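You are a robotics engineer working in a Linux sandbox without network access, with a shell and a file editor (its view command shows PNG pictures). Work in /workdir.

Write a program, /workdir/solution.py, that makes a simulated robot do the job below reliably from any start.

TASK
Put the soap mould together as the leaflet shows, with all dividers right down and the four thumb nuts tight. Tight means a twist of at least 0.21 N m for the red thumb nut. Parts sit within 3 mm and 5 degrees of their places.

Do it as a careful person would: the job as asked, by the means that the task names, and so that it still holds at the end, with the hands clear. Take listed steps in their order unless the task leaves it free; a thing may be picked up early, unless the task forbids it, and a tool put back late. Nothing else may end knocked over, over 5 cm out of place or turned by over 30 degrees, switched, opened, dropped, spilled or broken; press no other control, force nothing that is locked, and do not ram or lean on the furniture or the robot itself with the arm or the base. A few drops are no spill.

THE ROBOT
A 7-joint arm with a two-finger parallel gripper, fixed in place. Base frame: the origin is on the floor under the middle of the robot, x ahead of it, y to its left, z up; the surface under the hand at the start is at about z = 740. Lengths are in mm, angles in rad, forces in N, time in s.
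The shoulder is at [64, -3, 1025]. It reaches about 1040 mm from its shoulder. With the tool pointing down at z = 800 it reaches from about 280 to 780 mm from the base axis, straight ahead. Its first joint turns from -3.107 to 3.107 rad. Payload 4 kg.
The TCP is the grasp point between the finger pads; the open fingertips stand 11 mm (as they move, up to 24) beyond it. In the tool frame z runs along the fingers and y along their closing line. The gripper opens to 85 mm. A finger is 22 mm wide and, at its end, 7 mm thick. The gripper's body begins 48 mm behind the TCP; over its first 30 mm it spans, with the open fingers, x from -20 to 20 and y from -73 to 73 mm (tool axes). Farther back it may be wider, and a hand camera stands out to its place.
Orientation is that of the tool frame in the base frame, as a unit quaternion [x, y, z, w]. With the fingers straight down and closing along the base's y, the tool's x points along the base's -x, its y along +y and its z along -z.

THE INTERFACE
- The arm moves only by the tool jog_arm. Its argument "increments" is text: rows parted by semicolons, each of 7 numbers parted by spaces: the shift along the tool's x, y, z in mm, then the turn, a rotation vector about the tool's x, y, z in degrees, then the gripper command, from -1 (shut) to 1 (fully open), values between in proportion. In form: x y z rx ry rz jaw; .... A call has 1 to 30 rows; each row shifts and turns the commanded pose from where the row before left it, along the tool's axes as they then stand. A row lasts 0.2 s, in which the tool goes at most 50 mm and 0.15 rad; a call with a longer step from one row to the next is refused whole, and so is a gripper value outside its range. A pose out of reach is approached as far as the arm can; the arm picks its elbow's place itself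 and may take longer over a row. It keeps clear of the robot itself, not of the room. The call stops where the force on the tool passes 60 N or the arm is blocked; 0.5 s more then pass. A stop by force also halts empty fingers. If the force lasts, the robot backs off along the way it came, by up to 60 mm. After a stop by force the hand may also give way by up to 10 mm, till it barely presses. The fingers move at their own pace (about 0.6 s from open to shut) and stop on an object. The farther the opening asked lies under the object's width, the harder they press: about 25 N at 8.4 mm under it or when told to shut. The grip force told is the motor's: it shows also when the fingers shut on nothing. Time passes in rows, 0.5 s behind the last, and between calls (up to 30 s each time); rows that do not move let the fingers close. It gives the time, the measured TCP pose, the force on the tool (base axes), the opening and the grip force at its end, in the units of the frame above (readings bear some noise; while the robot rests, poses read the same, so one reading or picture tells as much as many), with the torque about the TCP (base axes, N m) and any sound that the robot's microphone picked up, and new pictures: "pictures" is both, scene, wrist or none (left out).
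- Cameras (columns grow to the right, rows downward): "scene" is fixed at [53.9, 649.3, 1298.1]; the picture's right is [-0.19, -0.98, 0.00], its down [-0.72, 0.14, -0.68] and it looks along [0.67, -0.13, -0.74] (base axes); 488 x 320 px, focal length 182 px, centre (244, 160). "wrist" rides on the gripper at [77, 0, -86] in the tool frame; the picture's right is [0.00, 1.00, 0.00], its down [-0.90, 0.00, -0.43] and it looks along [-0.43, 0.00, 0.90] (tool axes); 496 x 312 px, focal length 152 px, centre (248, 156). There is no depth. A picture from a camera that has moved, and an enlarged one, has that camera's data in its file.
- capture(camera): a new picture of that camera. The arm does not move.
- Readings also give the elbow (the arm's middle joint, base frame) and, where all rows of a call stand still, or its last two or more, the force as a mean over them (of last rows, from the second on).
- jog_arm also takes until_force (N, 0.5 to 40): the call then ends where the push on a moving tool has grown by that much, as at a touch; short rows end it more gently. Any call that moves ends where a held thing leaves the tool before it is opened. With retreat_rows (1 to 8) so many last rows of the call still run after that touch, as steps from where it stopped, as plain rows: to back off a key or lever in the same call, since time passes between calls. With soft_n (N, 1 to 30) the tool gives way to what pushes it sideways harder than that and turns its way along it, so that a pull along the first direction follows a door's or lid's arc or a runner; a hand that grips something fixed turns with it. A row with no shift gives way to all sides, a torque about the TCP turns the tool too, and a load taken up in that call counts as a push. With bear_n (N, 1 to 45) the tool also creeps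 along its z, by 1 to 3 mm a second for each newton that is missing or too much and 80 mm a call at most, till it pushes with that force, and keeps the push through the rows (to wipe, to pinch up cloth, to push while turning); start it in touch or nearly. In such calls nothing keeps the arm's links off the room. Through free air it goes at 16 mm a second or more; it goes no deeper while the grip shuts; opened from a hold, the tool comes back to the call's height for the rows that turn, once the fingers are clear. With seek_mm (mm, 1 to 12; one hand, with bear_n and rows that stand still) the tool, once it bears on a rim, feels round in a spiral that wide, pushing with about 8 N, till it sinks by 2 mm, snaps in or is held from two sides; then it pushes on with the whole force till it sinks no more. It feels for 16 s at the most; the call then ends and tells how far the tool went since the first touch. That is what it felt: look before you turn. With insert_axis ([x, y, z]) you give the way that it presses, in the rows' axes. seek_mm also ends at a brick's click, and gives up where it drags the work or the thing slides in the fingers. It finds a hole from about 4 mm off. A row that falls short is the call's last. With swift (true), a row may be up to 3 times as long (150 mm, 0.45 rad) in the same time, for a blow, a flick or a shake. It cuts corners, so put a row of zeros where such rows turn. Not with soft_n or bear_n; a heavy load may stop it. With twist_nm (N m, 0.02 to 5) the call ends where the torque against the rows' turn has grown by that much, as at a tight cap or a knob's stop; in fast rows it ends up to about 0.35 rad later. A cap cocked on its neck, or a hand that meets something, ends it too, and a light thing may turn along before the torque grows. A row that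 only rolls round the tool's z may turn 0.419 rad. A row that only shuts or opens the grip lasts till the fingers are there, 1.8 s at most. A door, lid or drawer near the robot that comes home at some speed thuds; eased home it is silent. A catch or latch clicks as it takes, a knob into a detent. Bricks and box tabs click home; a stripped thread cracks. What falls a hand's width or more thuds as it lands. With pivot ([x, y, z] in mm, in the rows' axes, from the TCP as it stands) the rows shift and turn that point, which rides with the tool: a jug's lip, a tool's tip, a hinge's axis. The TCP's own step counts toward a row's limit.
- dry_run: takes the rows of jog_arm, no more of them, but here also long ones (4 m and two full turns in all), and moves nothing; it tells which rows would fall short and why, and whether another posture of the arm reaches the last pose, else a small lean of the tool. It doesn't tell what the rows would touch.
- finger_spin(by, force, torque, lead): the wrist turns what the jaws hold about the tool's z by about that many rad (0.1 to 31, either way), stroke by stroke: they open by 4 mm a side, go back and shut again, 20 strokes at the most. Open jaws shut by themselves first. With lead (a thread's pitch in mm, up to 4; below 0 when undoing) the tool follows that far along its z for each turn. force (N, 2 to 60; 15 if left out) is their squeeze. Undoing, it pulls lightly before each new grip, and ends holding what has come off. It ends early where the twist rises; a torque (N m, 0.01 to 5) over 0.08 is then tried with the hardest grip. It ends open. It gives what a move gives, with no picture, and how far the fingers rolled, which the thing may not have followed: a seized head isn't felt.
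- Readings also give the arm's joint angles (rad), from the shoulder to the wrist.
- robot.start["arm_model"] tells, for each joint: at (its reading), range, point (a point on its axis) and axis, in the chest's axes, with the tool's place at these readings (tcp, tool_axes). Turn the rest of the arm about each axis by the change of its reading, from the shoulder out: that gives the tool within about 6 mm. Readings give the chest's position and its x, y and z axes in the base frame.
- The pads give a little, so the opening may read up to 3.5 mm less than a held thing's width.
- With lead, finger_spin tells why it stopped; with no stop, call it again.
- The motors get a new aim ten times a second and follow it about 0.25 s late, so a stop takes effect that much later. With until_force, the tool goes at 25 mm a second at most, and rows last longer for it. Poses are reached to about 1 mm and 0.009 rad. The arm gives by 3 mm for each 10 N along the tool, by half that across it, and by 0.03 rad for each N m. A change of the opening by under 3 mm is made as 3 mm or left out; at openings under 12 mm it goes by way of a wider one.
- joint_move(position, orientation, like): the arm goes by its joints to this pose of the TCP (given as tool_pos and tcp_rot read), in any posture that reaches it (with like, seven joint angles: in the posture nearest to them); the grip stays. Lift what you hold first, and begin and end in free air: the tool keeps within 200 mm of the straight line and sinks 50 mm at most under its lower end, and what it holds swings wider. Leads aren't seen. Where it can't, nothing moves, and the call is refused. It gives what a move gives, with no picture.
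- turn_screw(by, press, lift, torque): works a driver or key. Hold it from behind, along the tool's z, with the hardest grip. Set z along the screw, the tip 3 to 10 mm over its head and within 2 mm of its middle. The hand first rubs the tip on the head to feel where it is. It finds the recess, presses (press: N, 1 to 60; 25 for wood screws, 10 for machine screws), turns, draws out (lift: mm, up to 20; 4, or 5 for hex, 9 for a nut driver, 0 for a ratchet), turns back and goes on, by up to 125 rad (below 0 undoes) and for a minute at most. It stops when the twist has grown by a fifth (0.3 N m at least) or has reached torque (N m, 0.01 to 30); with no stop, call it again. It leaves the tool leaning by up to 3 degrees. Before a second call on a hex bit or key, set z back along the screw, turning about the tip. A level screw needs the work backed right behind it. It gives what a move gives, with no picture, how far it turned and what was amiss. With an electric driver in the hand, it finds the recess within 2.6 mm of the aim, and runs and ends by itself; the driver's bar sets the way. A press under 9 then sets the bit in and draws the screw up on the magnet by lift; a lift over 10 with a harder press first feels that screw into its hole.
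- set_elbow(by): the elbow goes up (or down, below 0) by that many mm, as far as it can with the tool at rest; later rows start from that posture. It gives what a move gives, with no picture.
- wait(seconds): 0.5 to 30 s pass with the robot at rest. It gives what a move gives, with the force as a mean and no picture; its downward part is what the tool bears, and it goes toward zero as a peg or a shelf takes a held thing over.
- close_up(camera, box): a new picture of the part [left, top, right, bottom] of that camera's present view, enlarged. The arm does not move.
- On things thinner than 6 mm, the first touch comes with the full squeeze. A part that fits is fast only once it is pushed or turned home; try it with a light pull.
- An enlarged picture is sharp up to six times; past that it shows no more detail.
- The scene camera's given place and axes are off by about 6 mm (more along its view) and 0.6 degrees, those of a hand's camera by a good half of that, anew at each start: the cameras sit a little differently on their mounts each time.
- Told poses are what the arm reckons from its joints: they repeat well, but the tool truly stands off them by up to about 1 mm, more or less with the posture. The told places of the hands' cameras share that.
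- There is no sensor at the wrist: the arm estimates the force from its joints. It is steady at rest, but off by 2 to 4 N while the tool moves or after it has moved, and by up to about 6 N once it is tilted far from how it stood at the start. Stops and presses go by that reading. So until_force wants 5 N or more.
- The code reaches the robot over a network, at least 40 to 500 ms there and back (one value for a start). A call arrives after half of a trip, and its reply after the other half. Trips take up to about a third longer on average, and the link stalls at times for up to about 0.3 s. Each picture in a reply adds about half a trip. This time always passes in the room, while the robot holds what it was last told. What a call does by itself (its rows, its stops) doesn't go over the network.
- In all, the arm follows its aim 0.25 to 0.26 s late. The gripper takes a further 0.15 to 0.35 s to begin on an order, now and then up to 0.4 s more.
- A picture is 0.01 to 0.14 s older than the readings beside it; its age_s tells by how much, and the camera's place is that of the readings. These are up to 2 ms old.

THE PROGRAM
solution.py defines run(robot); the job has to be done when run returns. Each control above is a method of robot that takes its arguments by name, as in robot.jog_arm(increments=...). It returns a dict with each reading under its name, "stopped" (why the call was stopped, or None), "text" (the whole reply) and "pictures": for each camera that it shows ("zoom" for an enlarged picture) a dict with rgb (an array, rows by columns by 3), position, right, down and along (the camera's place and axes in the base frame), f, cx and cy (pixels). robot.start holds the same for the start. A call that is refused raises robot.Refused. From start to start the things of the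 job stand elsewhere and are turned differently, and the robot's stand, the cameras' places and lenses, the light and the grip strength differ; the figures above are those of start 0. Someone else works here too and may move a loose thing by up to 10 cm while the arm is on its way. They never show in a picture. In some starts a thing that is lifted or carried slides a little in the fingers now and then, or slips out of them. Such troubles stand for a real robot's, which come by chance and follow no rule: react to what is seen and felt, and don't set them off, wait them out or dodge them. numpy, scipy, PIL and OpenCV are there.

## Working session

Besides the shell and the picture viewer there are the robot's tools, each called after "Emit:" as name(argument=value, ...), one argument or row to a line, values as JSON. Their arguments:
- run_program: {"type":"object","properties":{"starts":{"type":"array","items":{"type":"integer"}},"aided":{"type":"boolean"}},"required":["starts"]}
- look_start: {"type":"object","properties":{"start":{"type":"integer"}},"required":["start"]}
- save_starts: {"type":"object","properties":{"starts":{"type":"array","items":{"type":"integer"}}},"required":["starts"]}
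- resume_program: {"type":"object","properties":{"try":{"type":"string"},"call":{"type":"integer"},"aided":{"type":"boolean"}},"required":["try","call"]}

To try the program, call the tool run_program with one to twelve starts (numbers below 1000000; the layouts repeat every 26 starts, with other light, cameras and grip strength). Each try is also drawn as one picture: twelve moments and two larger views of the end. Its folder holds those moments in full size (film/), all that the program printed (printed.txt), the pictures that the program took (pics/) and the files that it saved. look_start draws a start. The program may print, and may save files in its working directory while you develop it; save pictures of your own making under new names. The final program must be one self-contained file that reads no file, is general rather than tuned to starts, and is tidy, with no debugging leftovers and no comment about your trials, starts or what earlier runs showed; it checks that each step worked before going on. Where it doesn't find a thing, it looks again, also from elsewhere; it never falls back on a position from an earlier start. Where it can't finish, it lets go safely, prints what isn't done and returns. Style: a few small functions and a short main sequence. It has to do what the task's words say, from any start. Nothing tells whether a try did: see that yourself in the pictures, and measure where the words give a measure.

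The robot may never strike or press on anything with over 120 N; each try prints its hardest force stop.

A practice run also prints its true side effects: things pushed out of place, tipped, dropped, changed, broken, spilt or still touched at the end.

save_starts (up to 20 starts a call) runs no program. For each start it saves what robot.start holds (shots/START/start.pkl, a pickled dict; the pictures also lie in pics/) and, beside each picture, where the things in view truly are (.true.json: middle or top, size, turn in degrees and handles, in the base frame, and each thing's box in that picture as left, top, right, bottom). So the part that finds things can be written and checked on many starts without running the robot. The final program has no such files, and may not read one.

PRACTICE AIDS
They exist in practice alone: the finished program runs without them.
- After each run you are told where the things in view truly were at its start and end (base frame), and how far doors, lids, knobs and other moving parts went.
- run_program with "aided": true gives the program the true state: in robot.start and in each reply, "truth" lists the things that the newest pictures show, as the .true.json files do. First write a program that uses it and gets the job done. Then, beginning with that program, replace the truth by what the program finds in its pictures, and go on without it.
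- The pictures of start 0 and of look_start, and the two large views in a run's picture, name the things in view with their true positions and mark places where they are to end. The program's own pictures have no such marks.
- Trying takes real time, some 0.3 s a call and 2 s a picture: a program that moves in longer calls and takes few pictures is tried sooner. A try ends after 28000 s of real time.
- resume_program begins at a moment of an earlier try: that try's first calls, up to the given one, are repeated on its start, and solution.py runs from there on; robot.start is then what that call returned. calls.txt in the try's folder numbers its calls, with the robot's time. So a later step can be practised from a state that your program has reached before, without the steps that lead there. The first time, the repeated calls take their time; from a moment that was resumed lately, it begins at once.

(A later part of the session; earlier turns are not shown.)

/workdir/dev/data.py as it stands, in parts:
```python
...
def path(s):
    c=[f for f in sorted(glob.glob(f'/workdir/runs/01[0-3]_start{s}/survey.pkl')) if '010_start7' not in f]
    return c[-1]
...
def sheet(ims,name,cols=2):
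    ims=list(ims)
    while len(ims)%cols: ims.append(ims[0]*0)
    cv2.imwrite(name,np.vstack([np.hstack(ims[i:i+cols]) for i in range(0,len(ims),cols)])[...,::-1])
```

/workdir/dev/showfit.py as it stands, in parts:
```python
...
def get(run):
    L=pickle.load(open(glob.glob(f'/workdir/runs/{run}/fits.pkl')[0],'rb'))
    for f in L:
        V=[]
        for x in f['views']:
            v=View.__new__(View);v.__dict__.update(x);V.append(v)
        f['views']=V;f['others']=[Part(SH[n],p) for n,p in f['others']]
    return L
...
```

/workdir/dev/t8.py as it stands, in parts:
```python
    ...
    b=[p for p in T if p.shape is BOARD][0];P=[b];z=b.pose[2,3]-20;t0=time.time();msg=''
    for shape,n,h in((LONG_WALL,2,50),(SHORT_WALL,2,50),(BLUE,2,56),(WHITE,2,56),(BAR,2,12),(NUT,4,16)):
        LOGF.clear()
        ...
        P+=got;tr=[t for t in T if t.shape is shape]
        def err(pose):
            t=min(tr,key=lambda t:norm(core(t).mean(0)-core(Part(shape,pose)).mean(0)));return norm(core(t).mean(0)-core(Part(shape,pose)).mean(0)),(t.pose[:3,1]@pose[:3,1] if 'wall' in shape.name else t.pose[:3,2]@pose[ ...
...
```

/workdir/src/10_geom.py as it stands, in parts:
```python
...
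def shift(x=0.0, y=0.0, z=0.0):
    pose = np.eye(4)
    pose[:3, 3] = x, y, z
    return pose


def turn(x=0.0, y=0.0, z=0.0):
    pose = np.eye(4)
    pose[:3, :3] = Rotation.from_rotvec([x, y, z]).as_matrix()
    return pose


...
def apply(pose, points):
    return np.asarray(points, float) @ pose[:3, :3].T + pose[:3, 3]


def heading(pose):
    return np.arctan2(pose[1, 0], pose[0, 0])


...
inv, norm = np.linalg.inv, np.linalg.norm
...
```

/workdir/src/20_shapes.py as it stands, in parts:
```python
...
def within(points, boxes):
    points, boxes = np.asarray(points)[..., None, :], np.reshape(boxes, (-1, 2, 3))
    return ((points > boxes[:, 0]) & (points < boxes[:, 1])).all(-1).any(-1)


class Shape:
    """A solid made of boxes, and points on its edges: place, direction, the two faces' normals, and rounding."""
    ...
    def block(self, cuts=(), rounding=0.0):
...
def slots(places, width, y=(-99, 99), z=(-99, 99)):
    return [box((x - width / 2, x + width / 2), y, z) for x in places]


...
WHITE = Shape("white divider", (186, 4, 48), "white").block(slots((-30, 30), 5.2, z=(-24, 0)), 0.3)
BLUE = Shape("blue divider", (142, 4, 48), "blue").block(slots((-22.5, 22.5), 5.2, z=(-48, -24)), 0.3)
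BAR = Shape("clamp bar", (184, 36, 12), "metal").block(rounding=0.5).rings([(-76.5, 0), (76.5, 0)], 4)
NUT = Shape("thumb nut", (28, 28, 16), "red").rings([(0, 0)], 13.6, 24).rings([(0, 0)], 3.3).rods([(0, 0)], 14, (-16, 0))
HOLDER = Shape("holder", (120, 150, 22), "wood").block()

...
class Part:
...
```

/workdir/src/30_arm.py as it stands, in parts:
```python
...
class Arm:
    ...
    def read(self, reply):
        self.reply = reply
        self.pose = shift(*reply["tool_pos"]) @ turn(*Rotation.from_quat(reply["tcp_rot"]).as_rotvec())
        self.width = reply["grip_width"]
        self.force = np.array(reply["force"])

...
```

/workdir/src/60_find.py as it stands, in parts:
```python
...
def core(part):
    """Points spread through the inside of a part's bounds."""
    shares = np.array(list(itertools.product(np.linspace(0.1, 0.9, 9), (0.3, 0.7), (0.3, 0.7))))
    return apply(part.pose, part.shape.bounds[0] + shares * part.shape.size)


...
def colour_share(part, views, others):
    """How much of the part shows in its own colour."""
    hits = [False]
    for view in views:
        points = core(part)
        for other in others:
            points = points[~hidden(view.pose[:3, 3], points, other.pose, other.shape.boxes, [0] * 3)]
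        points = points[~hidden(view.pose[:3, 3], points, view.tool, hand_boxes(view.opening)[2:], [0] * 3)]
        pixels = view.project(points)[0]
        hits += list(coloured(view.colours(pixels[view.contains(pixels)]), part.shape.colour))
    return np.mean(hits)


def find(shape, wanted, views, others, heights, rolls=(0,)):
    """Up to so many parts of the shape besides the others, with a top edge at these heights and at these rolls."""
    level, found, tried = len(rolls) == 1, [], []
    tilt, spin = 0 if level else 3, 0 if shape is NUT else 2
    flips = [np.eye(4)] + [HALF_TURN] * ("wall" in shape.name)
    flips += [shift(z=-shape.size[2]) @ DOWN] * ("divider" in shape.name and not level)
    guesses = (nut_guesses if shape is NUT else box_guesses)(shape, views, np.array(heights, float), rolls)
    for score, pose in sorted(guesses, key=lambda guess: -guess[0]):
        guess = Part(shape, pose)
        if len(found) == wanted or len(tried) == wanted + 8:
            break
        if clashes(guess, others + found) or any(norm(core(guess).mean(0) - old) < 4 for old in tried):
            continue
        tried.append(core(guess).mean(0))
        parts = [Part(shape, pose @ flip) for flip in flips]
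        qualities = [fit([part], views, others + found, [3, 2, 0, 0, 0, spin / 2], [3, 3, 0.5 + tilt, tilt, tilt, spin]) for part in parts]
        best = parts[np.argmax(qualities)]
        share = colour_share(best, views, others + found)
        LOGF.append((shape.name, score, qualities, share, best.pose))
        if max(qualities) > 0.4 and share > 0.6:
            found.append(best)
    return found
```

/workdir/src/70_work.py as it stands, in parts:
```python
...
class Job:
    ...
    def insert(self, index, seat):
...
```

```bash
cd /workdir; python - <<'E'
s=open('src/60_find.py').read()
s=s.replace('''        points = core(part)
        for other in others:''','''        points = core(part)
        points = points[within(apply(inv(part.pose), points), part.shape.boxes) | (part.shape is NUT)]
        for other in others:''')
s=s.replace("if max(qualities) > 0.4 and share > 0.6:","if max(qualities) > 0.4 and share > 0.35 and score * max(qualities) > 0.2:")
open('src/60_find.py','w').write(s)
s=open('src/20_shapes.py').read()
s=s.replace('''HOLDER = Shape("holder", (120, 150, 22), "wood").block()''','''HOLDER = Shape("holder", (150, 120, 22), "wood").block(slots((-57, -19, 19, 57), 6, z=(-14, 0)))''')
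open('src/20_shapes.py','w').write(s)
s=open('dev/t8.py').read()
s=s.replace("(BAR,2,12),(NUT,4,16)):","(BAR,2,12),(NUT,4,16),(HOLDER,1,22)):")
s=s.replace("        def err(pose):","        if shape is HOLDER:\n            ds=[t for t in T if t.shape in(WHITE,BLUE)];tr=[Part(HOLDER,shift(*np.mean([t.pose[:2,3] for t in ds],0),z+22)@turn(z=heading(ds[0].pose)+np.pi/2))]\n        def err(pose):")
open('dev/t8.py','w').write(s)
E
cd dev; export OMP_NUM_THREADS=1 OPENBLAS_NUM_THREADS=1; (python t8.py 0 $(seq 0 25) > /tmp/o1 2>&1 & python t8.py 1 $(seq 0 3 25) > /tmp/o2 2>&1; wait); cat /tmp/o1 /tmp/o2 | cut -c1-420
```

```text
0 8.8 
    holder 0/1 [] [((0.43), [0.31], (0.96), 5), ((0.43), [0.26], (0.94), 15), ((0.38), [0.24], (0.97), 3), ((0.38), [0.23], (0.89), 22), ((0.37), [0.28], (0.84), 22), ((0.35), [0.31], (0.98), 21), ((0.34), [0.19], (0.77), 17), ((0.32), [0.23], (0.93), 16), ((0.32), [0.24], (0.32), 78)]
1 8.6 
    holder 0/1 [] [((0.43), [0.3], (0.89), 15), ((0.42), [0.29], (0.95), 5), ((0.4), [0.27], (0.95), 5), ((0.35), [0.23], (0.93), 20), ((0.35), [0.3], (0.94), 22), ((0.35), [0.23], (0.89), 18), ((0.35), [0.28], (0.97), 16), ((0.3), [0.27], (0.98), 14), ((0.3), [0.24], (0.96), 15)]
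2 8.2 
    holder 0/1 [] [((0.39), [0.34], (0.91), 15), ((0.38), [0.32], (0.89), 21), ((0.36), [0.26], (0.9), 26), ((0.35), [0.28], (0.92), 4), ((0.33), [0.2], (0.0), 45), ((0.32), [0.21], (0.67), 43), ((0.31), [0.33], (0.95), 27), ((0.3), [0.33], (0.75), 452), ((0.29), [0.26], (0.92), 26)]
3 8.1 
    holder 0/1 [] [((0.35), [0.16], (0.94), 44), ((0.34), [0.16], (0.83), 44), ((0.33), [0.19], (0.94), 44), ((0.33), [0.14], (0.91), 335), ((0.31), [0.18], (0.0), 86), ((0.28), [0.19], (0.48), 62), ((0.27), [0.19], (0.51), 78), ((0.26), [0.14], (0.0), 614), ((0.25), [0.0], (0.0), 640)]
4 8.7 
    holder 0/1 [] [((0.45), [0.19], (0.95), 0), ((0.41), [0.21], (0.87), 6), ((0.38), [0.23], (0.88), 22), ((0.38), [0.19], (0.97), 5), ((0.33), [0.27], (0.89), 16), ((0.33), [0.17], (0.75), 23), ((0.31), [0.21], (0.94), 15), ((0.3), [0.14], (0.08), 325), ((0.28), [0.19], (0.98), 40)]
5 8.4 
    holder 0/1 [] [((0.36), [0.34], (0.84), 22), ((0.31), [0.36], (0.95), 15), ((0.31), [0.26], (0.96), 2), ((0.31), [0.19], (0.22), 350), ((0.31), [0.23], (0.24), 331), ((0.29), [0.24], (0.14), 252), ((0.28), [0.2], (0.25), 314), ((0.27), [0.21], (0.29), 244), ((0.26), [0.33], (0.98), 374)]
6 8.7 
    holder 0/1 [] [((0.44), [0.21], (0.95), 1), ((0.44), [0.23], (0.94), 15), ((0.43), [0.21], (0.92), 15), ((0.43), [0.16], (0.94), 6), ((0.36), [0.24], (0.98), 15), ((0.35), [0.25], (0.91), 21), ((0.35), [0.2], (0.91), 42), ((0.34), [0.24], (0.97), 19), ((0.34), [0.19], (0.0), 138)]
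7 7.8 
    holder 0/1 [] [((0.26), [0.2], (0.01), 244), ((0.26), [0.13], (0.98), 611), ((0.24), [0.09], (0.98), 589), ((0.23), [0.13], (0.29), 301), ((0.23), [0.15], (0.0), 670), ((0.21), [0.19], (0.88), 768), ((0.18), [0.16], (0.89), 819)]
8 8.3 
    holder 0/1 [] [((0.36), [0.32], (0.95), 16), ((0.33), [0.26], (0.67), 22), ((0.33), [0.37], (0.97), 21), ((0.3), [0.38], (0.98), 14), ((0.25), [0.22], (0.1), 337), ((0.25), [0.16], (0.06), 341), ((0.25), [0.21], (0.0), 342), ((0.24), [0.21], (0.7), 45), ((0.23), [0.21], (0.0), 354)]
9 8.3 
    holder 0/1 [] [((0.43), [0.26], (0.96), 15), ((0.41), [0.27], (0.94), 1), ((0.36), [0.25], (0.88), 22), ((0.35), [0.22], (0.95), 10), ((0.34), [0.34], (0.94), 21), ((0.32), [0.24], (0.96), 15), ((0.29), [0.19], (0.02), 565), ((0.27), [0.19], (0.01), 323), ((0.27), [0.25], (0.95), 5)]
10 8.6 
    holder 0/1 [] [((0.39), [0.24], (0.94), 22), ((0.38), [0.33], (0.93), 16), ((0.37), [0.34], (0.93), 21), ((0.33), [0.28], (0.98), 15), ((0.31), [0.21], (0.79), 38), ((0.26), [0.22], (0.01), 351), ((0.25), [0.28], (0.88), 54), ((0.24), [0.23], (0.0), 81), ((0.24), [0.2], (0.02), 82)]
11 11.1 
    holder 0/1 [] [((0.36), [0.3], (0.97), 4), ((0.35), [0.28], (0.88), 21), ((0.33), [0.26], (0.83), 15), ((0.33), [0.28], (0.95), 23), ((0.31), [0.26], (0.95), 18), ((0.3), [0.28], (0.85), 8), ((0.29), [0.26], (0.82), 21), ((0.29), [0.32], (0.93), 17), ((0.28), [0.35], (0.92), 22)]
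12 8.8 
    holder 0/1 [] [((0.43), [0.19], (0.91), 5), ((0.4), [0.27], (0.81), 21), ((0.34), [0.19], (0.91), 42), ((0.33), [0.22], (0.9), 14), ((0.33), [0.17], (0.87), 39), ((0.31), [0.19], (0.79), 41), ((0.31), [0.18], (0.68), 502), ((0.27), [0.36], (0.74), 240), ((0.27), [0.21], (0.83), 256)]
13 7.8 
    holder 0/1 [] [((0.35), [0.29], (0.95), 21), ((0.24), [0.18], (0.22), 358), ((0.24), [0.23], (0.0), 284), ((0.23), [0.16], (0.0), 282), ((0.2), [0.2], (0.16), 84)]
14 9.2 
    holder 0/1 [] [((0.41), [0.29], (0.89), 2), ((0.39), [0.24], (0.8), 15), ((0.38), [0.28], (0.96), 1), ((0.36), [0.34], (0.89), 21), ((0.29), [0.23], (0.94), 21), ((0.28), [0.24], (0.0), 119), ((0.28), [0.28], (0.83), 37), ((0.28), [0.26], (0.97), 39), ((0.27), [0.22], (0.01), 300)]
15 8.7 
    holder 0/1 [] [((0.41), [0.27], (0.69), 12), ((0.38), [0.25], (0.5), 6), ((0.36), [0.29], (0.94), 21), ((0.35), [0.22], (0.8), 12), ((0.33), [0.23], (0.7), 45), ((0.33), [0.31], (0.98), 15), ((0.32), [0.28], (0.93), 21), ((0.31), [0.26], (0.9), 17), ((0.29), [0.24], (0.96), 43)]
16 9.6 
    holder 0/1 [] [((0.43), [0.31], (0.76), 1), ((0.36), [0.27], (0.92), 16), ((0.35), [0.22], (0.96), 15), ((0.35), [0.25], (0.91), 22), ((0.32), [0.32], (0.72), 21), ((0.32), [0.25], (0.57), 19), ((0.31), [0.29], (0.69), 18), ((0.28), [0.26], (0.0), 83), ((0.27), [0.21], (0.31), 80)]
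17 9.8 
    holder 0/1 [] [((0.39), [0.17], (0.93), 6), ((0.38), [0.28], (0.87), 6), ((0.37), [0.26], (0.98), 15), ((0.32), [0.27], (0.94), 21), ((0.29), [0.23], (0.42), 63), ((0.29), [0.27], (0.9), 24), ((0.28), [0.23], (0.88), 23), ((0.26), [0.29], (0.86), 21), ((0.25), [0.29], (0.45), 584)]
18 11.0 
    holder 0/1 [] [((0.42), [0.28], (0.98), 1), ((0.38), [0.29], (0.91), 5), ((0.35), [0.26], (0.93), 22), ((0.33), [0.3], (0.95), 16), ((0.33), [0.3], (0.88), 21), ((0.31), [0.27], (0.99), 18), ((0.29), [0.24], (0.92), 47), ((0.28), [0.26], (0.96), 39), ((0.27), [0.26], (0.97), 41)]
19 9.4 
    holder 0/1 [] [((0.37), [0.14], (0.93), 15), ((0.34), [0.19], (0.85), 390), ((0.33), [0.24], (0.95), 21), ((0.32), [0.28], (0.89), 21), ((0.3), [0.28], (0.95), 16), ((0.28), [0.17], (0.78), 389), ((0.28), [0.37], (0.95), 651), ((0.27), [0.17], (0.73), 397), ((0.27), [0.16], (0.33), 77)]
20 9.6 
    holder 0/1 [] [((0.36), [0.32], (0.96), 7), ((0.36), [0.29], (0.9), 14), ((0.35), [0.31], (0.77), 21), ((0.32), [0.36], (0.94), 22), ((0.29), [0.26], (0.0), 672), ((0.28), [0.3], (0.12), 181), ((0.27), [0.19], (0.33), 79), ((0.27), [0.32], (0.02), 608), ((0.27), [0.3], (0.08), 183)]
21 8.8 
    holder 0/1 [] [((0.39), [0.26], (0.92), 15), ((0.38), [0.25], (0.97), 3), ((0.36), [0.26], (0.84), 21), ((0.35), [0.21], (0.97), 16), ((0.31), [0.27], (0.96), 21), ((0.29), [0.24], (0.38), 76), ((0.29), [0.17], (0.28), 80), ((0.28), [0.17], (0.38), 79), ((0.28), [0.2], (0.45), 77)]
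22 9.1 
    holder 0/1 [] [((0.41), [0.2], (0.97), 3), ((0.39), [0.24], (0.88), 27), ((0.39), [0.24], (0.9), 21), ((0.37), [0.08], (0.0), 84), ((0.36), [0.23], (0.9), 27), ((0.34), [0.17], (0.5), 78), ((0.34), [0.21], (0.88), 24), ((0.33), [0.19], (0.81), 40), ((0.32), [0.19], (0.86), 40)]
23 9.4 
    holder 0/1 [] [((0.43), [0.31], (0.98), 0), ((0.42), [0.31], (0.88), 21), ((0.41), [0.26], (0.98), 16), ((0.39), [0.28], (0.89), 22), ((0.37), [0.26], (0.86), 7), ((0.34), [0.3], (0.9), 15), ((0.26), [0.24], (0.97), 37), ((0.26), [0.23], (0.74), 55), ((0.24), [0.2], (0.98), 48)]
24 10.0 
    holder 0/1 [] [((0.39), [0.32], (0.97), 4), ((0.39), [0.21], (0.98), 6), ((0.37), [0.29], (0.8), 21), ((0.34), [0.2], (0.88), 20), ((0.34), [0.27], (0.95), 15), ((0.31), [0.27], (0.0), 646), ((0.3), [0.23], (0.0), 580), ((0.29), [0.33], (0.98), 20), ((0.29), [0.26], (0.92), 21)]
25 10.2 
    holder 0/1 [] [((0.41), [0.3], (0.98), 20), ((0.38), [0.27], (0.96), 16), ((0.38), [0.3], (0.88), 16), ((0.37), [0.3], (0.96), 1), ((0.37), [0.25], (0.47), 375), ((0.35), [0.24], (0.98), 22), ((0.34), [0.3], (0.92), 15), ((0.33), [0.26], (0.97), 19), ((0.31), [0.25], (0.08), 84)]
long wall true 52 [0.54 0.79 0.92] [0.62 0.91 0.99] false 0 
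short wall true 52 [0.56 0.8  0.72] [0.63 0.9  0.99] false 0 
white divider true 52 [0.47 0.65 0.58] [0.55 0.8  0.89] false 0 
blue divider true 52 [0.53 0.54 0.51] [0.6  0.69 0.83] false 0 
clamp bar true 52 [0.47 0.62 0.97] [0.57 0.84 0.99] false 0 
thumb nut true 104 [0.32 0.77 0.83] [0.5  0.91 0.99] false 0 
holder true 11 [0.31 0.19 0.76] [0.41 0.28 0.96] false 217 [0.44 0.38 0.99]
0 24.6 
    blue divider 1/2 [[9.26, 1.0]] [((0.58), [0.34, 0.33], (0.8), 3), ((0.56), [0.32, 0.33], (0.64), 3), ((0.54), [0.6, 0.51], (0.99), 9), ((0.48), [0.24, 0.21], (0.21), 23), ((0.47), [0.28, 0.24], (0.01), 26), ((0.46), [0.24, 0.31], (0.21), 19), ((0.46), [0.19, 0.29], (0.23), 27), ((0.46), [0.25, 0.3], (0.18), 20), ((0.46), [0.32, 0.21], (0.09), 21), ((0.46), [0.16, 0.18], (0.15), 25)]
    white divider 1/2 [[8.61, -1.0]] [((0.48), [0.57, 0.6], (0.98), 9), ((0.48), [0.23, 0.24], (0.98), 221), ((0.48), [0.42, 0.32], (0.61), 249), ((0.47), [0.26, 0.28], (0.82), 220), ((0.47), [0.33, 0.41], (0.04), 629), ((0.47), [0.33, 0.27], (0.2), 591), ((0.45), [0.28, 0.32], (0.99), 222), ((0.45), [0.2, 0.32], (0.99), 579), ((0.44), [0.2, 0.21], (0.97), 221), ((0.44), [0.3, 0.31], (0.96), 217)]
    holder 0/1 [] [((0.45), [0.15], (0.34), 15), ((0.39), [0.17], (0.8), 20), ((0.38), [0.16], (0.76), 35), ((0.38), [0.14], (0.7), 39), ((0.37), [0.18], (0.32), 94), ((0.37), [0.18], (0.69), 38), ((0.37), [0.18], (0.75), 38), ((0.37), [0.16], (0.7), 38), ((0.37), [0.19], (0.73), 58)]
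3 23.2 
    blue divider 1/2 [[0.11, 1.0]] [((0.64), [0.64, 0.56], (0.97), 0), ((0.58), [0.33, 0.34], (0.87), 2), ((0.52), [0.16, 0.23], (0.0), 24), ((0.51), [0.25, 0.31], (0.11), 20), ((0.5), [0.11, 0.23], (0.1), 18), ((0.49), [0.21, 0.15], (0.1), 21), ((0.49), [0.29, 0.11], (0.14), 22), ((0.48), [0.27, 0.23], (0.13), 21), ((0.47), [0.12, 0.1], (0.13), 19), ((0.47), [0.23, 0.15], (0.16), 19)]
    white divider 1/2 [[196.92, 0.05]] [((0.51), [0.35, 0.26], (0.08), 42), ((0.5), [0.24, 0.38], (0.19), 324), ((0.49), [0.41, 0.3], (0.98), 197), ((0.47), [0.23, 0.28], (0.08), 22), ((0.46), [0.34, 0.45], (0.15), 362), ((0.46), [0.21, 0.2], (0.99), 578), ((0.46), [0.22, 0.22], (0.21), 336), ((0.46), [0.34, 0.19], (0.97), 577), ((0.45), [0.21, 0.22], (0.07), 22), ((0.44), [0.23, 0.09], (0.99), 578)]
    clamp bar 1/2 [[0.22, 1.0]] [((0.61), [0.67], (0.99), 0), ((0.49), [0.21], (0.14), 225), ((0.48), [0.46], (0.17), 180), ((0.47), [0.26], (0.25), 143), ((0.47), [0.39], (0.16), 219), ((0.46), [0.24], (0.33), 145), ((0.44), [0.4], (0.15), 182), ((0.44), [0.19], (0.17), 218), ((0.42), [0.26], (0.31), 153), ((0.42), [0.28], (0.3), 155)]
    holder 0/1 [] [((0.42), [0.16], (0.5), 21), ((0.41), [0.17], (0.13), 23), ((0.41), [0.12], (0.8), 26), ((0.41), [0.18], (0.67), 37), ((0.4), [0.24], (0.31), 38), ((0.4), [0.16], (0.48), 42), ((0.39), [0.12], (0.75), 34), ((0.39), [0.12], (0.78), 18), ((0.38), [0.26], (0.32), 42)]
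6 25.3 
    blue divider 0/2 [] [((0.48), [0.2, 0.24], (0.23), 33), ((0.48), [0.14, 0.14], (0.23), 28), ((0.47), [0.14, 0.18], (0.28), 39), ((0.47), [0.22, 0.25], (0.14), 21), ((0.47), [0.17, 0.22], (0.25), 36), ((0.47), [0.14, 0.2], (0.12), 18), ((0.46), [0.21, 0.22], (0.21), 30), ((0.45), [0.18, 0.24], (0.1), 26), ((0.45), [0.18, 0.22], (0.03), 27), ((0.45), [0.18, 0.27], (0.15), 28)]
    white divider 0/2 [] [((0.44), [0.18, 0.2], (0.99), 177), ((0.44), [0.24, 0.17], (0.69), 327), ((0.43), [0.08, 0.34], (0.08), 356), ((0.42), [0.25, 0.25], (0.22), 370), ((0.42), [0.31, 0.27], (0.33), 18), ((0.42), [0.32, 0.17], (0.69), 365), ((0.41), [0.26, 0.23], (0.72), 374), ((0.41), [0.31, 0.28], (0.34), 18), ((0.41), [0.23, 0.34], (0.18), 176), ((0.41), [0.21, 0.18], (0.28), 19)]
    clamp bar 2/2 [[0.22, 1.0], [189.57, 1.0]] [((0.54), [0.69], (0.99), 0), ((0.49), [0.42], (0.36), 190)]
    thumb nut 3/4 [[0.45, 1.0], [0.57, 1.0], [0.43, 1.0]] [((0.52), [0.89], (0.99), 0), ((0.51), [0.96], (0.99), 1), ((0.51), [0.9], (0.97), 0), ((0.5), [0.51], (0.08), 410), ((0.47), [0.5], (0.0), 431), ((0.45), [0.41], (0.15), 407), ((0.44), [0.41], (0.51), 401), ((0.43), [0.41], (0.4), 395), ((0.43), [0.46], (0.35), 401), ((0.42), [0.25], (0.43), 396), ((0.41), [0.46], (0.27), 389), ((0.41), [0.41], (0.16), 364)]
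    holder 0/1 [] [((0.41), [0.31], (0.0), 508), ((0.41), [0.27], (0.4), 24), ((0.39), [0.18], (0.14), 646), ((0.38), [0.17], (0.13), 646), ((0.37), [0.21], (0.56), 57), ((0.37), [0.38], (0.0), 545), ((0.37), [0.25], (0.53), 24), ((0.37), [0.16], (0.57), 40), ((0.36), [0.38], (0.0), 509)]
9 24.1 
    blue divider 1/2 [[2.21, 1.0]] [((0.55), [0.38, 0.29], (0.55), 3), ((0.54), [0.41, 0.35], (0.68), 2), ((0.48), [0.36, 0.3], (0.19), 25), ((0.47), [0.21, 0.24], (0.11), 20), ((0.47), [0.39, 0.28], (0.01), 29), ((0.46), [0.18, 0.33], (0.0), 18), ((0.46), [0.21, 0.15], (0.0), 20), ((0.46), [0.17, 0.14], (0.0), 19), ((0.46), [0.25, 0.15], (0.0), 21), ((0.45), [0.33, 0.17], (0.0), 19)]
    white divider 1/2 [[299.11, -0.98]] [((0.42), [0.17, 0.25], (0.0), 195), ((0.42), [0.3, 0.25], (0.98), 607), ((0.41), [0.38, 0.3], (0.97), 603), ((0.41), [0.14, 0.17], (0.98), 608), ((0.39), [0.3, 0.21], (0.86), 254), ((0.39), [0.37, 0.28], (0.95), 259), ((0.38), [0.37, 0.22], (0.31), 291), ((0.38), [0.19, 0.26], (0.12), 62), ((0.38), [0.56, 0.38], (0.99), 299), ((0.38), [0.29, 0.3], (0.22), 92)]
    holder 0/1 [] [((0.4), [0.21], (0.0), 634), ((0.36), [0.37], (0.39), 39), ((0.36), [0.25], (0.61), 43), ((0.35), [0.22], (0.82), 51), ((0.35), [0.19], (0.68), 35), ((0.34), [0.2], (0.84), 22), ((0.34), [0.17], (0.7), 33), ((0.34), [0.19], (0.29), 580), ((0.34), [0.32], (0.46), 48)]
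12 24.6 
    blue divider 1/2 [[3.62, 0.99]] [((0.52), [0.26, 0.29], (0.28), 18), ((0.51), [0.27, 0.33], (0.34), 16), ((0.51), [0.22, 0.15], (0.2), 22), ((0.5), [0.29, 0.26], (0.3), 21), ((0.5), [0.41, 0.31], (0.75), 4), ((0.5), [0.28, 0.23], (0.17), 27), ((0.49), [0.27, 0.4], (0.09), 18), ((0.48), [0.25, 0.24], (0.12), 18), ((0.48), [0.24, 0.28], (0.16), 24), ((0.46), [0.18, 0.22], (0.02), 19)]
    white divider 1/2 [[19.63, -0.01]] [((0.47), [0.3, 0.24], (0.97), 150), ((0.46), [0.3, 0.43], (0.11), 332), ((0.46), [0.26, 0.26], (0.99), 581), ((0.46), [0.32, 0.3], (0.9), 149), ((0.45), [0.35, 0.49], (0.47), 20), ((0.45), [0.21, 0.2], (0.95), 150), ((0.44), [0.28, 0.22], (0.92), 152), ((0.44), [0.26, 0.38], (0.19), 340), ((0.43), [0.37, 0.32], (0.45), 319), ((0.43), [0.29, 0.26], (0.15), 347)]
    holder 0/1 [] [((0.42), [0.36], (0.65), 21), ((0.4), [0.2], (0.62), 26), ((0.4), [0.2], (0.46), 63), ((0.4), [0.31], (0.72), 22), ((0.38), [0.26], (0.64), 30), ((0.38), [0.19], (0.66), 41), ((0.37), [0.19], (0.73), 14), ((0.36), [0.4], (0.71), 244), ((0.36), [0.2], (0.65), 48)]
15 27.2 
    white divider 1/2 [[433.11, -0.95]] [((0.47), [0.21, 0.2], (0.88), 209), ((0.46), [0.32, 0.31], (0.98), 208), ((0.46), [0.26, 0.37], (0.14), 319), ((0.45), [0.27, 0.37], (0.19), 613), ((0.44), [0.64, 0.71], (0.99), 433), ((0.44), [0.27, 0.28], (0.96), 214), ((0.43), [0.24, 0.2], (0.17), 289), ((0.43), [0.3, 0.27], (0.98), 624), ((0.41), [0.28, 0.25], (0.23), 615), ((0.4), [0.26, 0.35], (0.17), 363)]
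    holder 0/1 [] [((0.43), [0.18], (0.58), 11), ((0.39), [0.29], (0.42), 570), ((0.37), [0.24], (0.68), 38), ((0.37), [0.18], (0.7), 668), ((0.37), [0.19], (0.67), 41), ((0.36), [0.27], (0.89), 376), ((0.36), [0.23], (0.79), 41), ((0.36), [0.24], (0.74), 56), ((0.36), [0.27], (0.48), 612)]
18 32.9 
    long wall 1/2 [[0.1, 1.0]] [((0.63), [0.86, 0.47], (0.99), 0), ((0.36), [0.27, 0.32], (0.44), 586), ((0.34), [0.33, 0.22], (0.4), 627), ((0.34), [0.34, 0.41], (0.58), 539), ((0.34), [0.37, 0.3], (0.14), 51), ((0.33), [0.19, 0.26], (0.46), 581), ((0.33), [0.27, 0.28], (0.33), 646), ((0.33), [0.25, 0.21], (0.35), 637), ((0.33), [0.21, 0.32], (0.5), 582), ((0.32), [0.29, 0.18], (0.38), 638)]
    blue divider 1/2 [[7.72, 1.0]] [((0.55), [0.33, 0.33], (0.67), 3), ((0.53), [0.42, 0.54], (0.85), 8), ((0.48), [0.32, 0.24], (0.23), 22), ((0.47), [0.1, 0.22], (0.23), 20), ((0.46), [0.15, 0.19], (0.14), 24), ((0.46), [0.24, 0.22], (0.12), 19), ((0.46), [0.22, 0.26], (0.25), 16), ((0.46), [0.36, 0.27], (0.2), 32), ((0.45), [0.24, 0.19], (0.11), 22), ((0.45), [0.33, 0.35], (0.16), 21)]
    white divider 1/2 [[288.68, -1.0]] [((0.48), [0.27, 0.25], (0.99), 221), ((0.45), [0.47, 0.36], (0.4), 289), ((0.45), [0.32, 0.33], (0.98), 220), ((0.44), [0.32, 0.22], (0.96), 215), ((0.42), [0.22, 0.3], (0.99), 560), ((0.42), [0.24, 0.32], (0.94), 217), ((0.41), [0.32, 0.18], (0.99), 559), ((0.39), [0.32, 0.19], (0.99), 270), ((0.39), [0.23, 0.25], (0.98), 554), ((0.39), [0.24, 0.2], (0.26), 28)]
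    holder 0/1 [] [((0.39), [0.32], (0.44), 73), ((0.36), [0.28], (0.51), 85), ((0.36), [0.33], (0.68), 48), ((0.36), [0.16], (0.53), 33), ((0.36), [0.23], (0.62), 40), ((0.35), [0.23], (0.6), 53), ((0.35), [0.23], (0.59), 33), ((0.35), [0.23], (0.81), 33), ((0.35), [0.33], (0.63), 39)]
21 31.1 
    blue divider 0/2 [] [((0.52), [0.28, 0.23], (0.27), 25), ((0.51), [0.16, 0.14], (0.17), 17), ((0.5), [0.38, 0.23], (0.47), 3), ((0.49), [0.15, 0.17], (0.45), 31), ((0.47), [0.21, 0.18], (0.31), 20), ((0.47), [0.15, 0.16], (0.37), 21), ((0.47), [0.34, 0.37], (0.29), 19), ((0.46), [0.24, 0.2], (0.14), 22), ((0.46), [0.22, 0.27], (0.34), 25), ((0.46), [0.15, 0.18], (0.03), 18)]
    white divider 2/2 [[185.05, 0.08], [138.33, -0.95]] [((0.48), [0.47, 0.37], (0.98), 185), ((0.43), [0.41, 0.51], (0.91), 138)]
    clamp bar 1/2 [[0.17, 1.0]] [((0.54), [0.8], (0.99), 0), ((0.41), [0.32], (0.16), 216), ((0.38), [0.41], (0.12), 100), ((0.37), [0.29], (0.12), 99), ((0.35), [0.24], (0.15), 109), ((0.33), [0.32], (0.83), 244), ((0.33), [0.24], (0.83), 255), ((0.32), [0.18], (0.99), 175), ((0.32), [0.23], (0.97), 100), ((0.31), [0.32], (0.1), 393)]
    thumb nut 4/4 [[0.46, 1.0], [0.44, 1.0], [0.33, 1.0], [320.61, 1.0]] [((0.5), [0.9], (0.99), 0), ((0.49), [0.9], (0.99), 0), ((0.48), [0.92], (0.99), 0), ((0.42), [0.59], (0.7), 321)]
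    holder 0/1 [] [((0.41), [0.22], (0.49), 12), ((0.41), [0.17], (0.39), 17), ((0.39), [0.27], (0.32), 30), ((0.39), [0.12], (0.22), 24), ((0.39), [0.25], (0.37), 36), ((0.38), [0.25], (0.66), 32), ((0.37), [0.19], (0.55), 16), ((0.37), [0.17], (0.58), 18), ((0.37), [0.26], (0.61), 37)]
24 25.3 
    blue divider 2/2 [[0.2, 1.0], [2.76, 0.99]] [((0.63), [0.65, 0.52], (0.69), 0), ((0.55), [0.42, 0.29], (0.55), 3)]
    white divider 0/2 [] [((0.46), [0.35, 0.35], (0.86), 165), ((0.45), [0.32, 0.35], (0.92), 161), ((0.45), [0.3, 0.34], (0.84), 166), ((0.44), [0.3, 0.29], (0.0), 272), ((0.44), [0.27, 0.26], (0.27), 524), ((0.43), [0.32, 0.26], (0.98), 631), ((0.43), [0.38, 0.42], (0.06), 250), ((0.4), [0.33, 0.39], (0.56), 205), ((0.39), [0.31, 0.38], (0.08), 378), ((0.38), [0.31, 0.23], (0.47), 332)]
    holder 0/1 [] [((0.38), [0.28], (0.26), 553), ((0.38), [0.29], (0.25), 542), ((0.38), [0.28], (0.29), 557), ((0.37), [0.23], (0.44), 554), ((0.36), [0.21], (0.26), 550), ((0.36), [0.17], (0.16), 633), ((0.35), [0.31], (0.5), 555), ((0.35), [0.48], (0.83), 394), ((0.34), [0.27], (0.51), 24)]
long wall true 17 [0.52 0.82 0.96] [0.62 0.92 0.99] false 9 [0.36 0.41 0.58]
short wall true 18 [0.59 0.82 0.9 ] [0.63 0.9  0.99] false 0 
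Traceback (most recent call last):
  File "/workdir/dev/t8.py", line 28, in <module>
    print(nme,'true',ok.sum(),A[ok,:3].min(0),np.median(A[ok,:3],0),'false',(~ok).sum(),A[~ok,:3].max(0) if (~ok).any() else '')
                              ~~~~~~~~~~~~^^^
ValueError: zero-size array to reduction operation minimum which has no identity
```

```bash
cd /workdir; cat dev/showfit.py; grep -n -B6 -A6 "SLIP" runs/017_start1/printed.txt | cut -c1-150 | head -40; grep -n -B4 -A3 "SLIP" runs/017_start7/printed.txt | cut -c1-150 | head -30; grep -B3 -A2 "left the" runs/017_start0/printed.txt | cut -c1-700; du -sh runs; df -h /workdir | tail -1
```

```text
from data import *
exec(src('10','20','30','40','50'))
SH={s.name:s for s in(BOARD,LONG_WALL,SHORT_WALL,WHITE,BLUE,BAR,NUT,HOLDER)}
def get(run):
    L=pickle.load(open(glob.glob(f'/workdir/runs/{run}/fits.pkl')[0],'rb'))
    for f in L:
        V=[]
        for x in f['views']:
            v=View.__new__(View);v.__dict__.update(x);V.append(v)
        f['views']=V;f['others']=[Part(SH[n],p) for n,p in f['others']]
    return L
if __name__=='__main__':
    L=get(sys.argv[1]);ims=[];up=int(sys.argv[2])
    for a in sys.argv[3:]:
        f=L[int(a.rstrip('b'))];p=Part(SH[f['shape']],f['p0' if 'b' in a else 'p1'])
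        ims+=[overlay(v,f['others']+[p],globals(),[p],up) for v in f['views'] if len(Sight(v,p,f['others']).points)>2]
    sheet(ims,'/workdir/v1.png',min(len(ims),4//up if up>1 else 3))
136-[374]   fit 91 blue divider q0.88 [-0.47  1.38 -0.    0.    0.   -0.02] n 2
137-[375]   grip 14.0 14.0 0.1 F [-2.2  0.2  1.4]
138-[381]   feel {'force': 8, 'step': 4} False left [ 0.4   0.63 -0.76] F [-0.7  1.7  1.4] T [-0.26, 0.03, 0.09] w 14.0
139-[383]   grip 0 4.0 35.8 F [-0.8  1.6  1.4]
140-[383]   TRUEHOLD [ 0.01  0.21 -0.91] [142.0, 4.0, 48.0] [748.0, 796.0]
141-[383]   fit 92 blue divider q0.80 [-0.09  0.11 -0.05  0.    0.04  0.04] n 2
142:[391]   SLIP? [ 0.54 -0.37 21.64] [142.0, 4.0, 48.0] [828.0, 876.0]
143-[391]   fit 93 blue divider q0.00 [-1.2   0.53  0.   -0.    0.   -0.01] n 4
144-real 302
145-Traceback (most recent call last):
146-  File "<frozen runpy>", line 203, in _run_module_as_main
147-  File "<frozen runpy>", line 88, in _run_code
90-[252]   feel {'force': 8, 'step': 4} False left [-0.42  0.25 -0.1 ] F [-0.1  0.8  1.6] T [-0.21, 0.17, -0.09] w 13.9
91-[254]   grip 0 4.0 28.7 F [0.  0.7 1.8]
92-[254]   TRUEHOLD [ 0.14 -0.58 -0.65] [186.0, 4.0, 48.0] [748.0, 796.0]
93-[254]   fit 55 white divider q0.88 [ 0.09  0.07  0.11  0.    0.03 -0.13] n 2
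94:[261]   SLIP? [ 2.8  -0.24  6.06] [186.0, 4.0, 48.0] [843.0, 892.0]
95-[261]   fit 56 white divider q0.45 [ 1.49 -0.06 -0.02  0.   -0.    0.02] n 2
96-[261]   fit 57 board q0.86 [-0.07 -0.3  -0.09  0.   -0.    0.04] n 2
97:[263]   SLIP? [ 0.68 -0.32  6.1 ] [186.0, 4.0, 48.0] [806.0, 855.0]
98-[263]   fit 60 white divider q0.54 [ 0.01 -0.04 -0.03  0.01  0.01  0.02] n 4
99-[263]   fit 61 board q0.85 [-0.1  -0.07  0.08 -0.   -0.   -0.02] n 4
100-[269]   feel {'force': 6, 'step': 1} False left [-0.    0.18  0.67] F [ 0.4 -0.4  1.2] T [0.12, 0.38, 0.0] w 4.0
[95]   grip 0 17.9 24.6 F [-0.7  0.3  2.3]
[95]   TRUEHOLD [ 1.73 -0.16 -0.59] [260.0, 18.0, 50.0] [740.0, 790.0]
[95]   fit 11 long wall q0.81 [ 0.39 -0.57 -0.17 -0.    0.01 -0.04] n 2
[97]   TEXT jog_arm time_s: 99.3 | tool_pos: [336.9, 468.2, 905.8] | tcp_rot: [0.549, 0.836, 0.016, 0.001] | force: [-0.2, 0.2, 0.6] | ft_torque: [0.1, -0.04, -0.03] | grip_width: 0.0 | gripper_force: 18.7 | joint angles: [1.225, 0.66, 0.328, 1.407, -0.223, 1.079, 1.117] | elbow: [153.0, 242.1, 1355.9] | joints allow a turn about the tool's z of: [4.712, -2.793] | chest position: [0.3, 0.1, 1024.6] | chest axes: [[1.0, 0.0, 0.0], [0.0, 1.0, -0.0001], [0.0, 0.0001, 1.0]] | stopped in row 9: the held thing left the tool; the commanded pose is now the measured one
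real 62
Traceback (most recent call last):
--
    ~~~~~~~~~~~^^^^^^^^^^^^^^^^^^^^^^^^^^^^^^^^^^^^^^^^^^^^^^^^^^^^^^^^^^^^^^^^^^^^^^^
  File "solution.py", line 254, in go
    raise Trouble("the arm was stopped: " + self.reply["stopped"])
<run_path>.Trouble: the arm was stopped: stopped in row 9: the held thing left the tool; the commanded pose is now the measured one
1.8G	runs
/dev/vda        252G  3.2G   78G   4% /
```

```bash
cd /workdir/dev; cat > /tmp/a.py <<'E'
import sys;sys.path.insert(0,'/workdir/dev')
from showfit import *
L=get('017_start1')
ims=[v.image for i in(92,93) for v in L[i]['views']]
del L
L=get('017_start7')
ims+=[v.image for i in(55,60) for v in L[i]['views']]
sheet(ims,'/workdir/v1.png',3)
E
python /tmp/a.py
```

```text
(no output)
```

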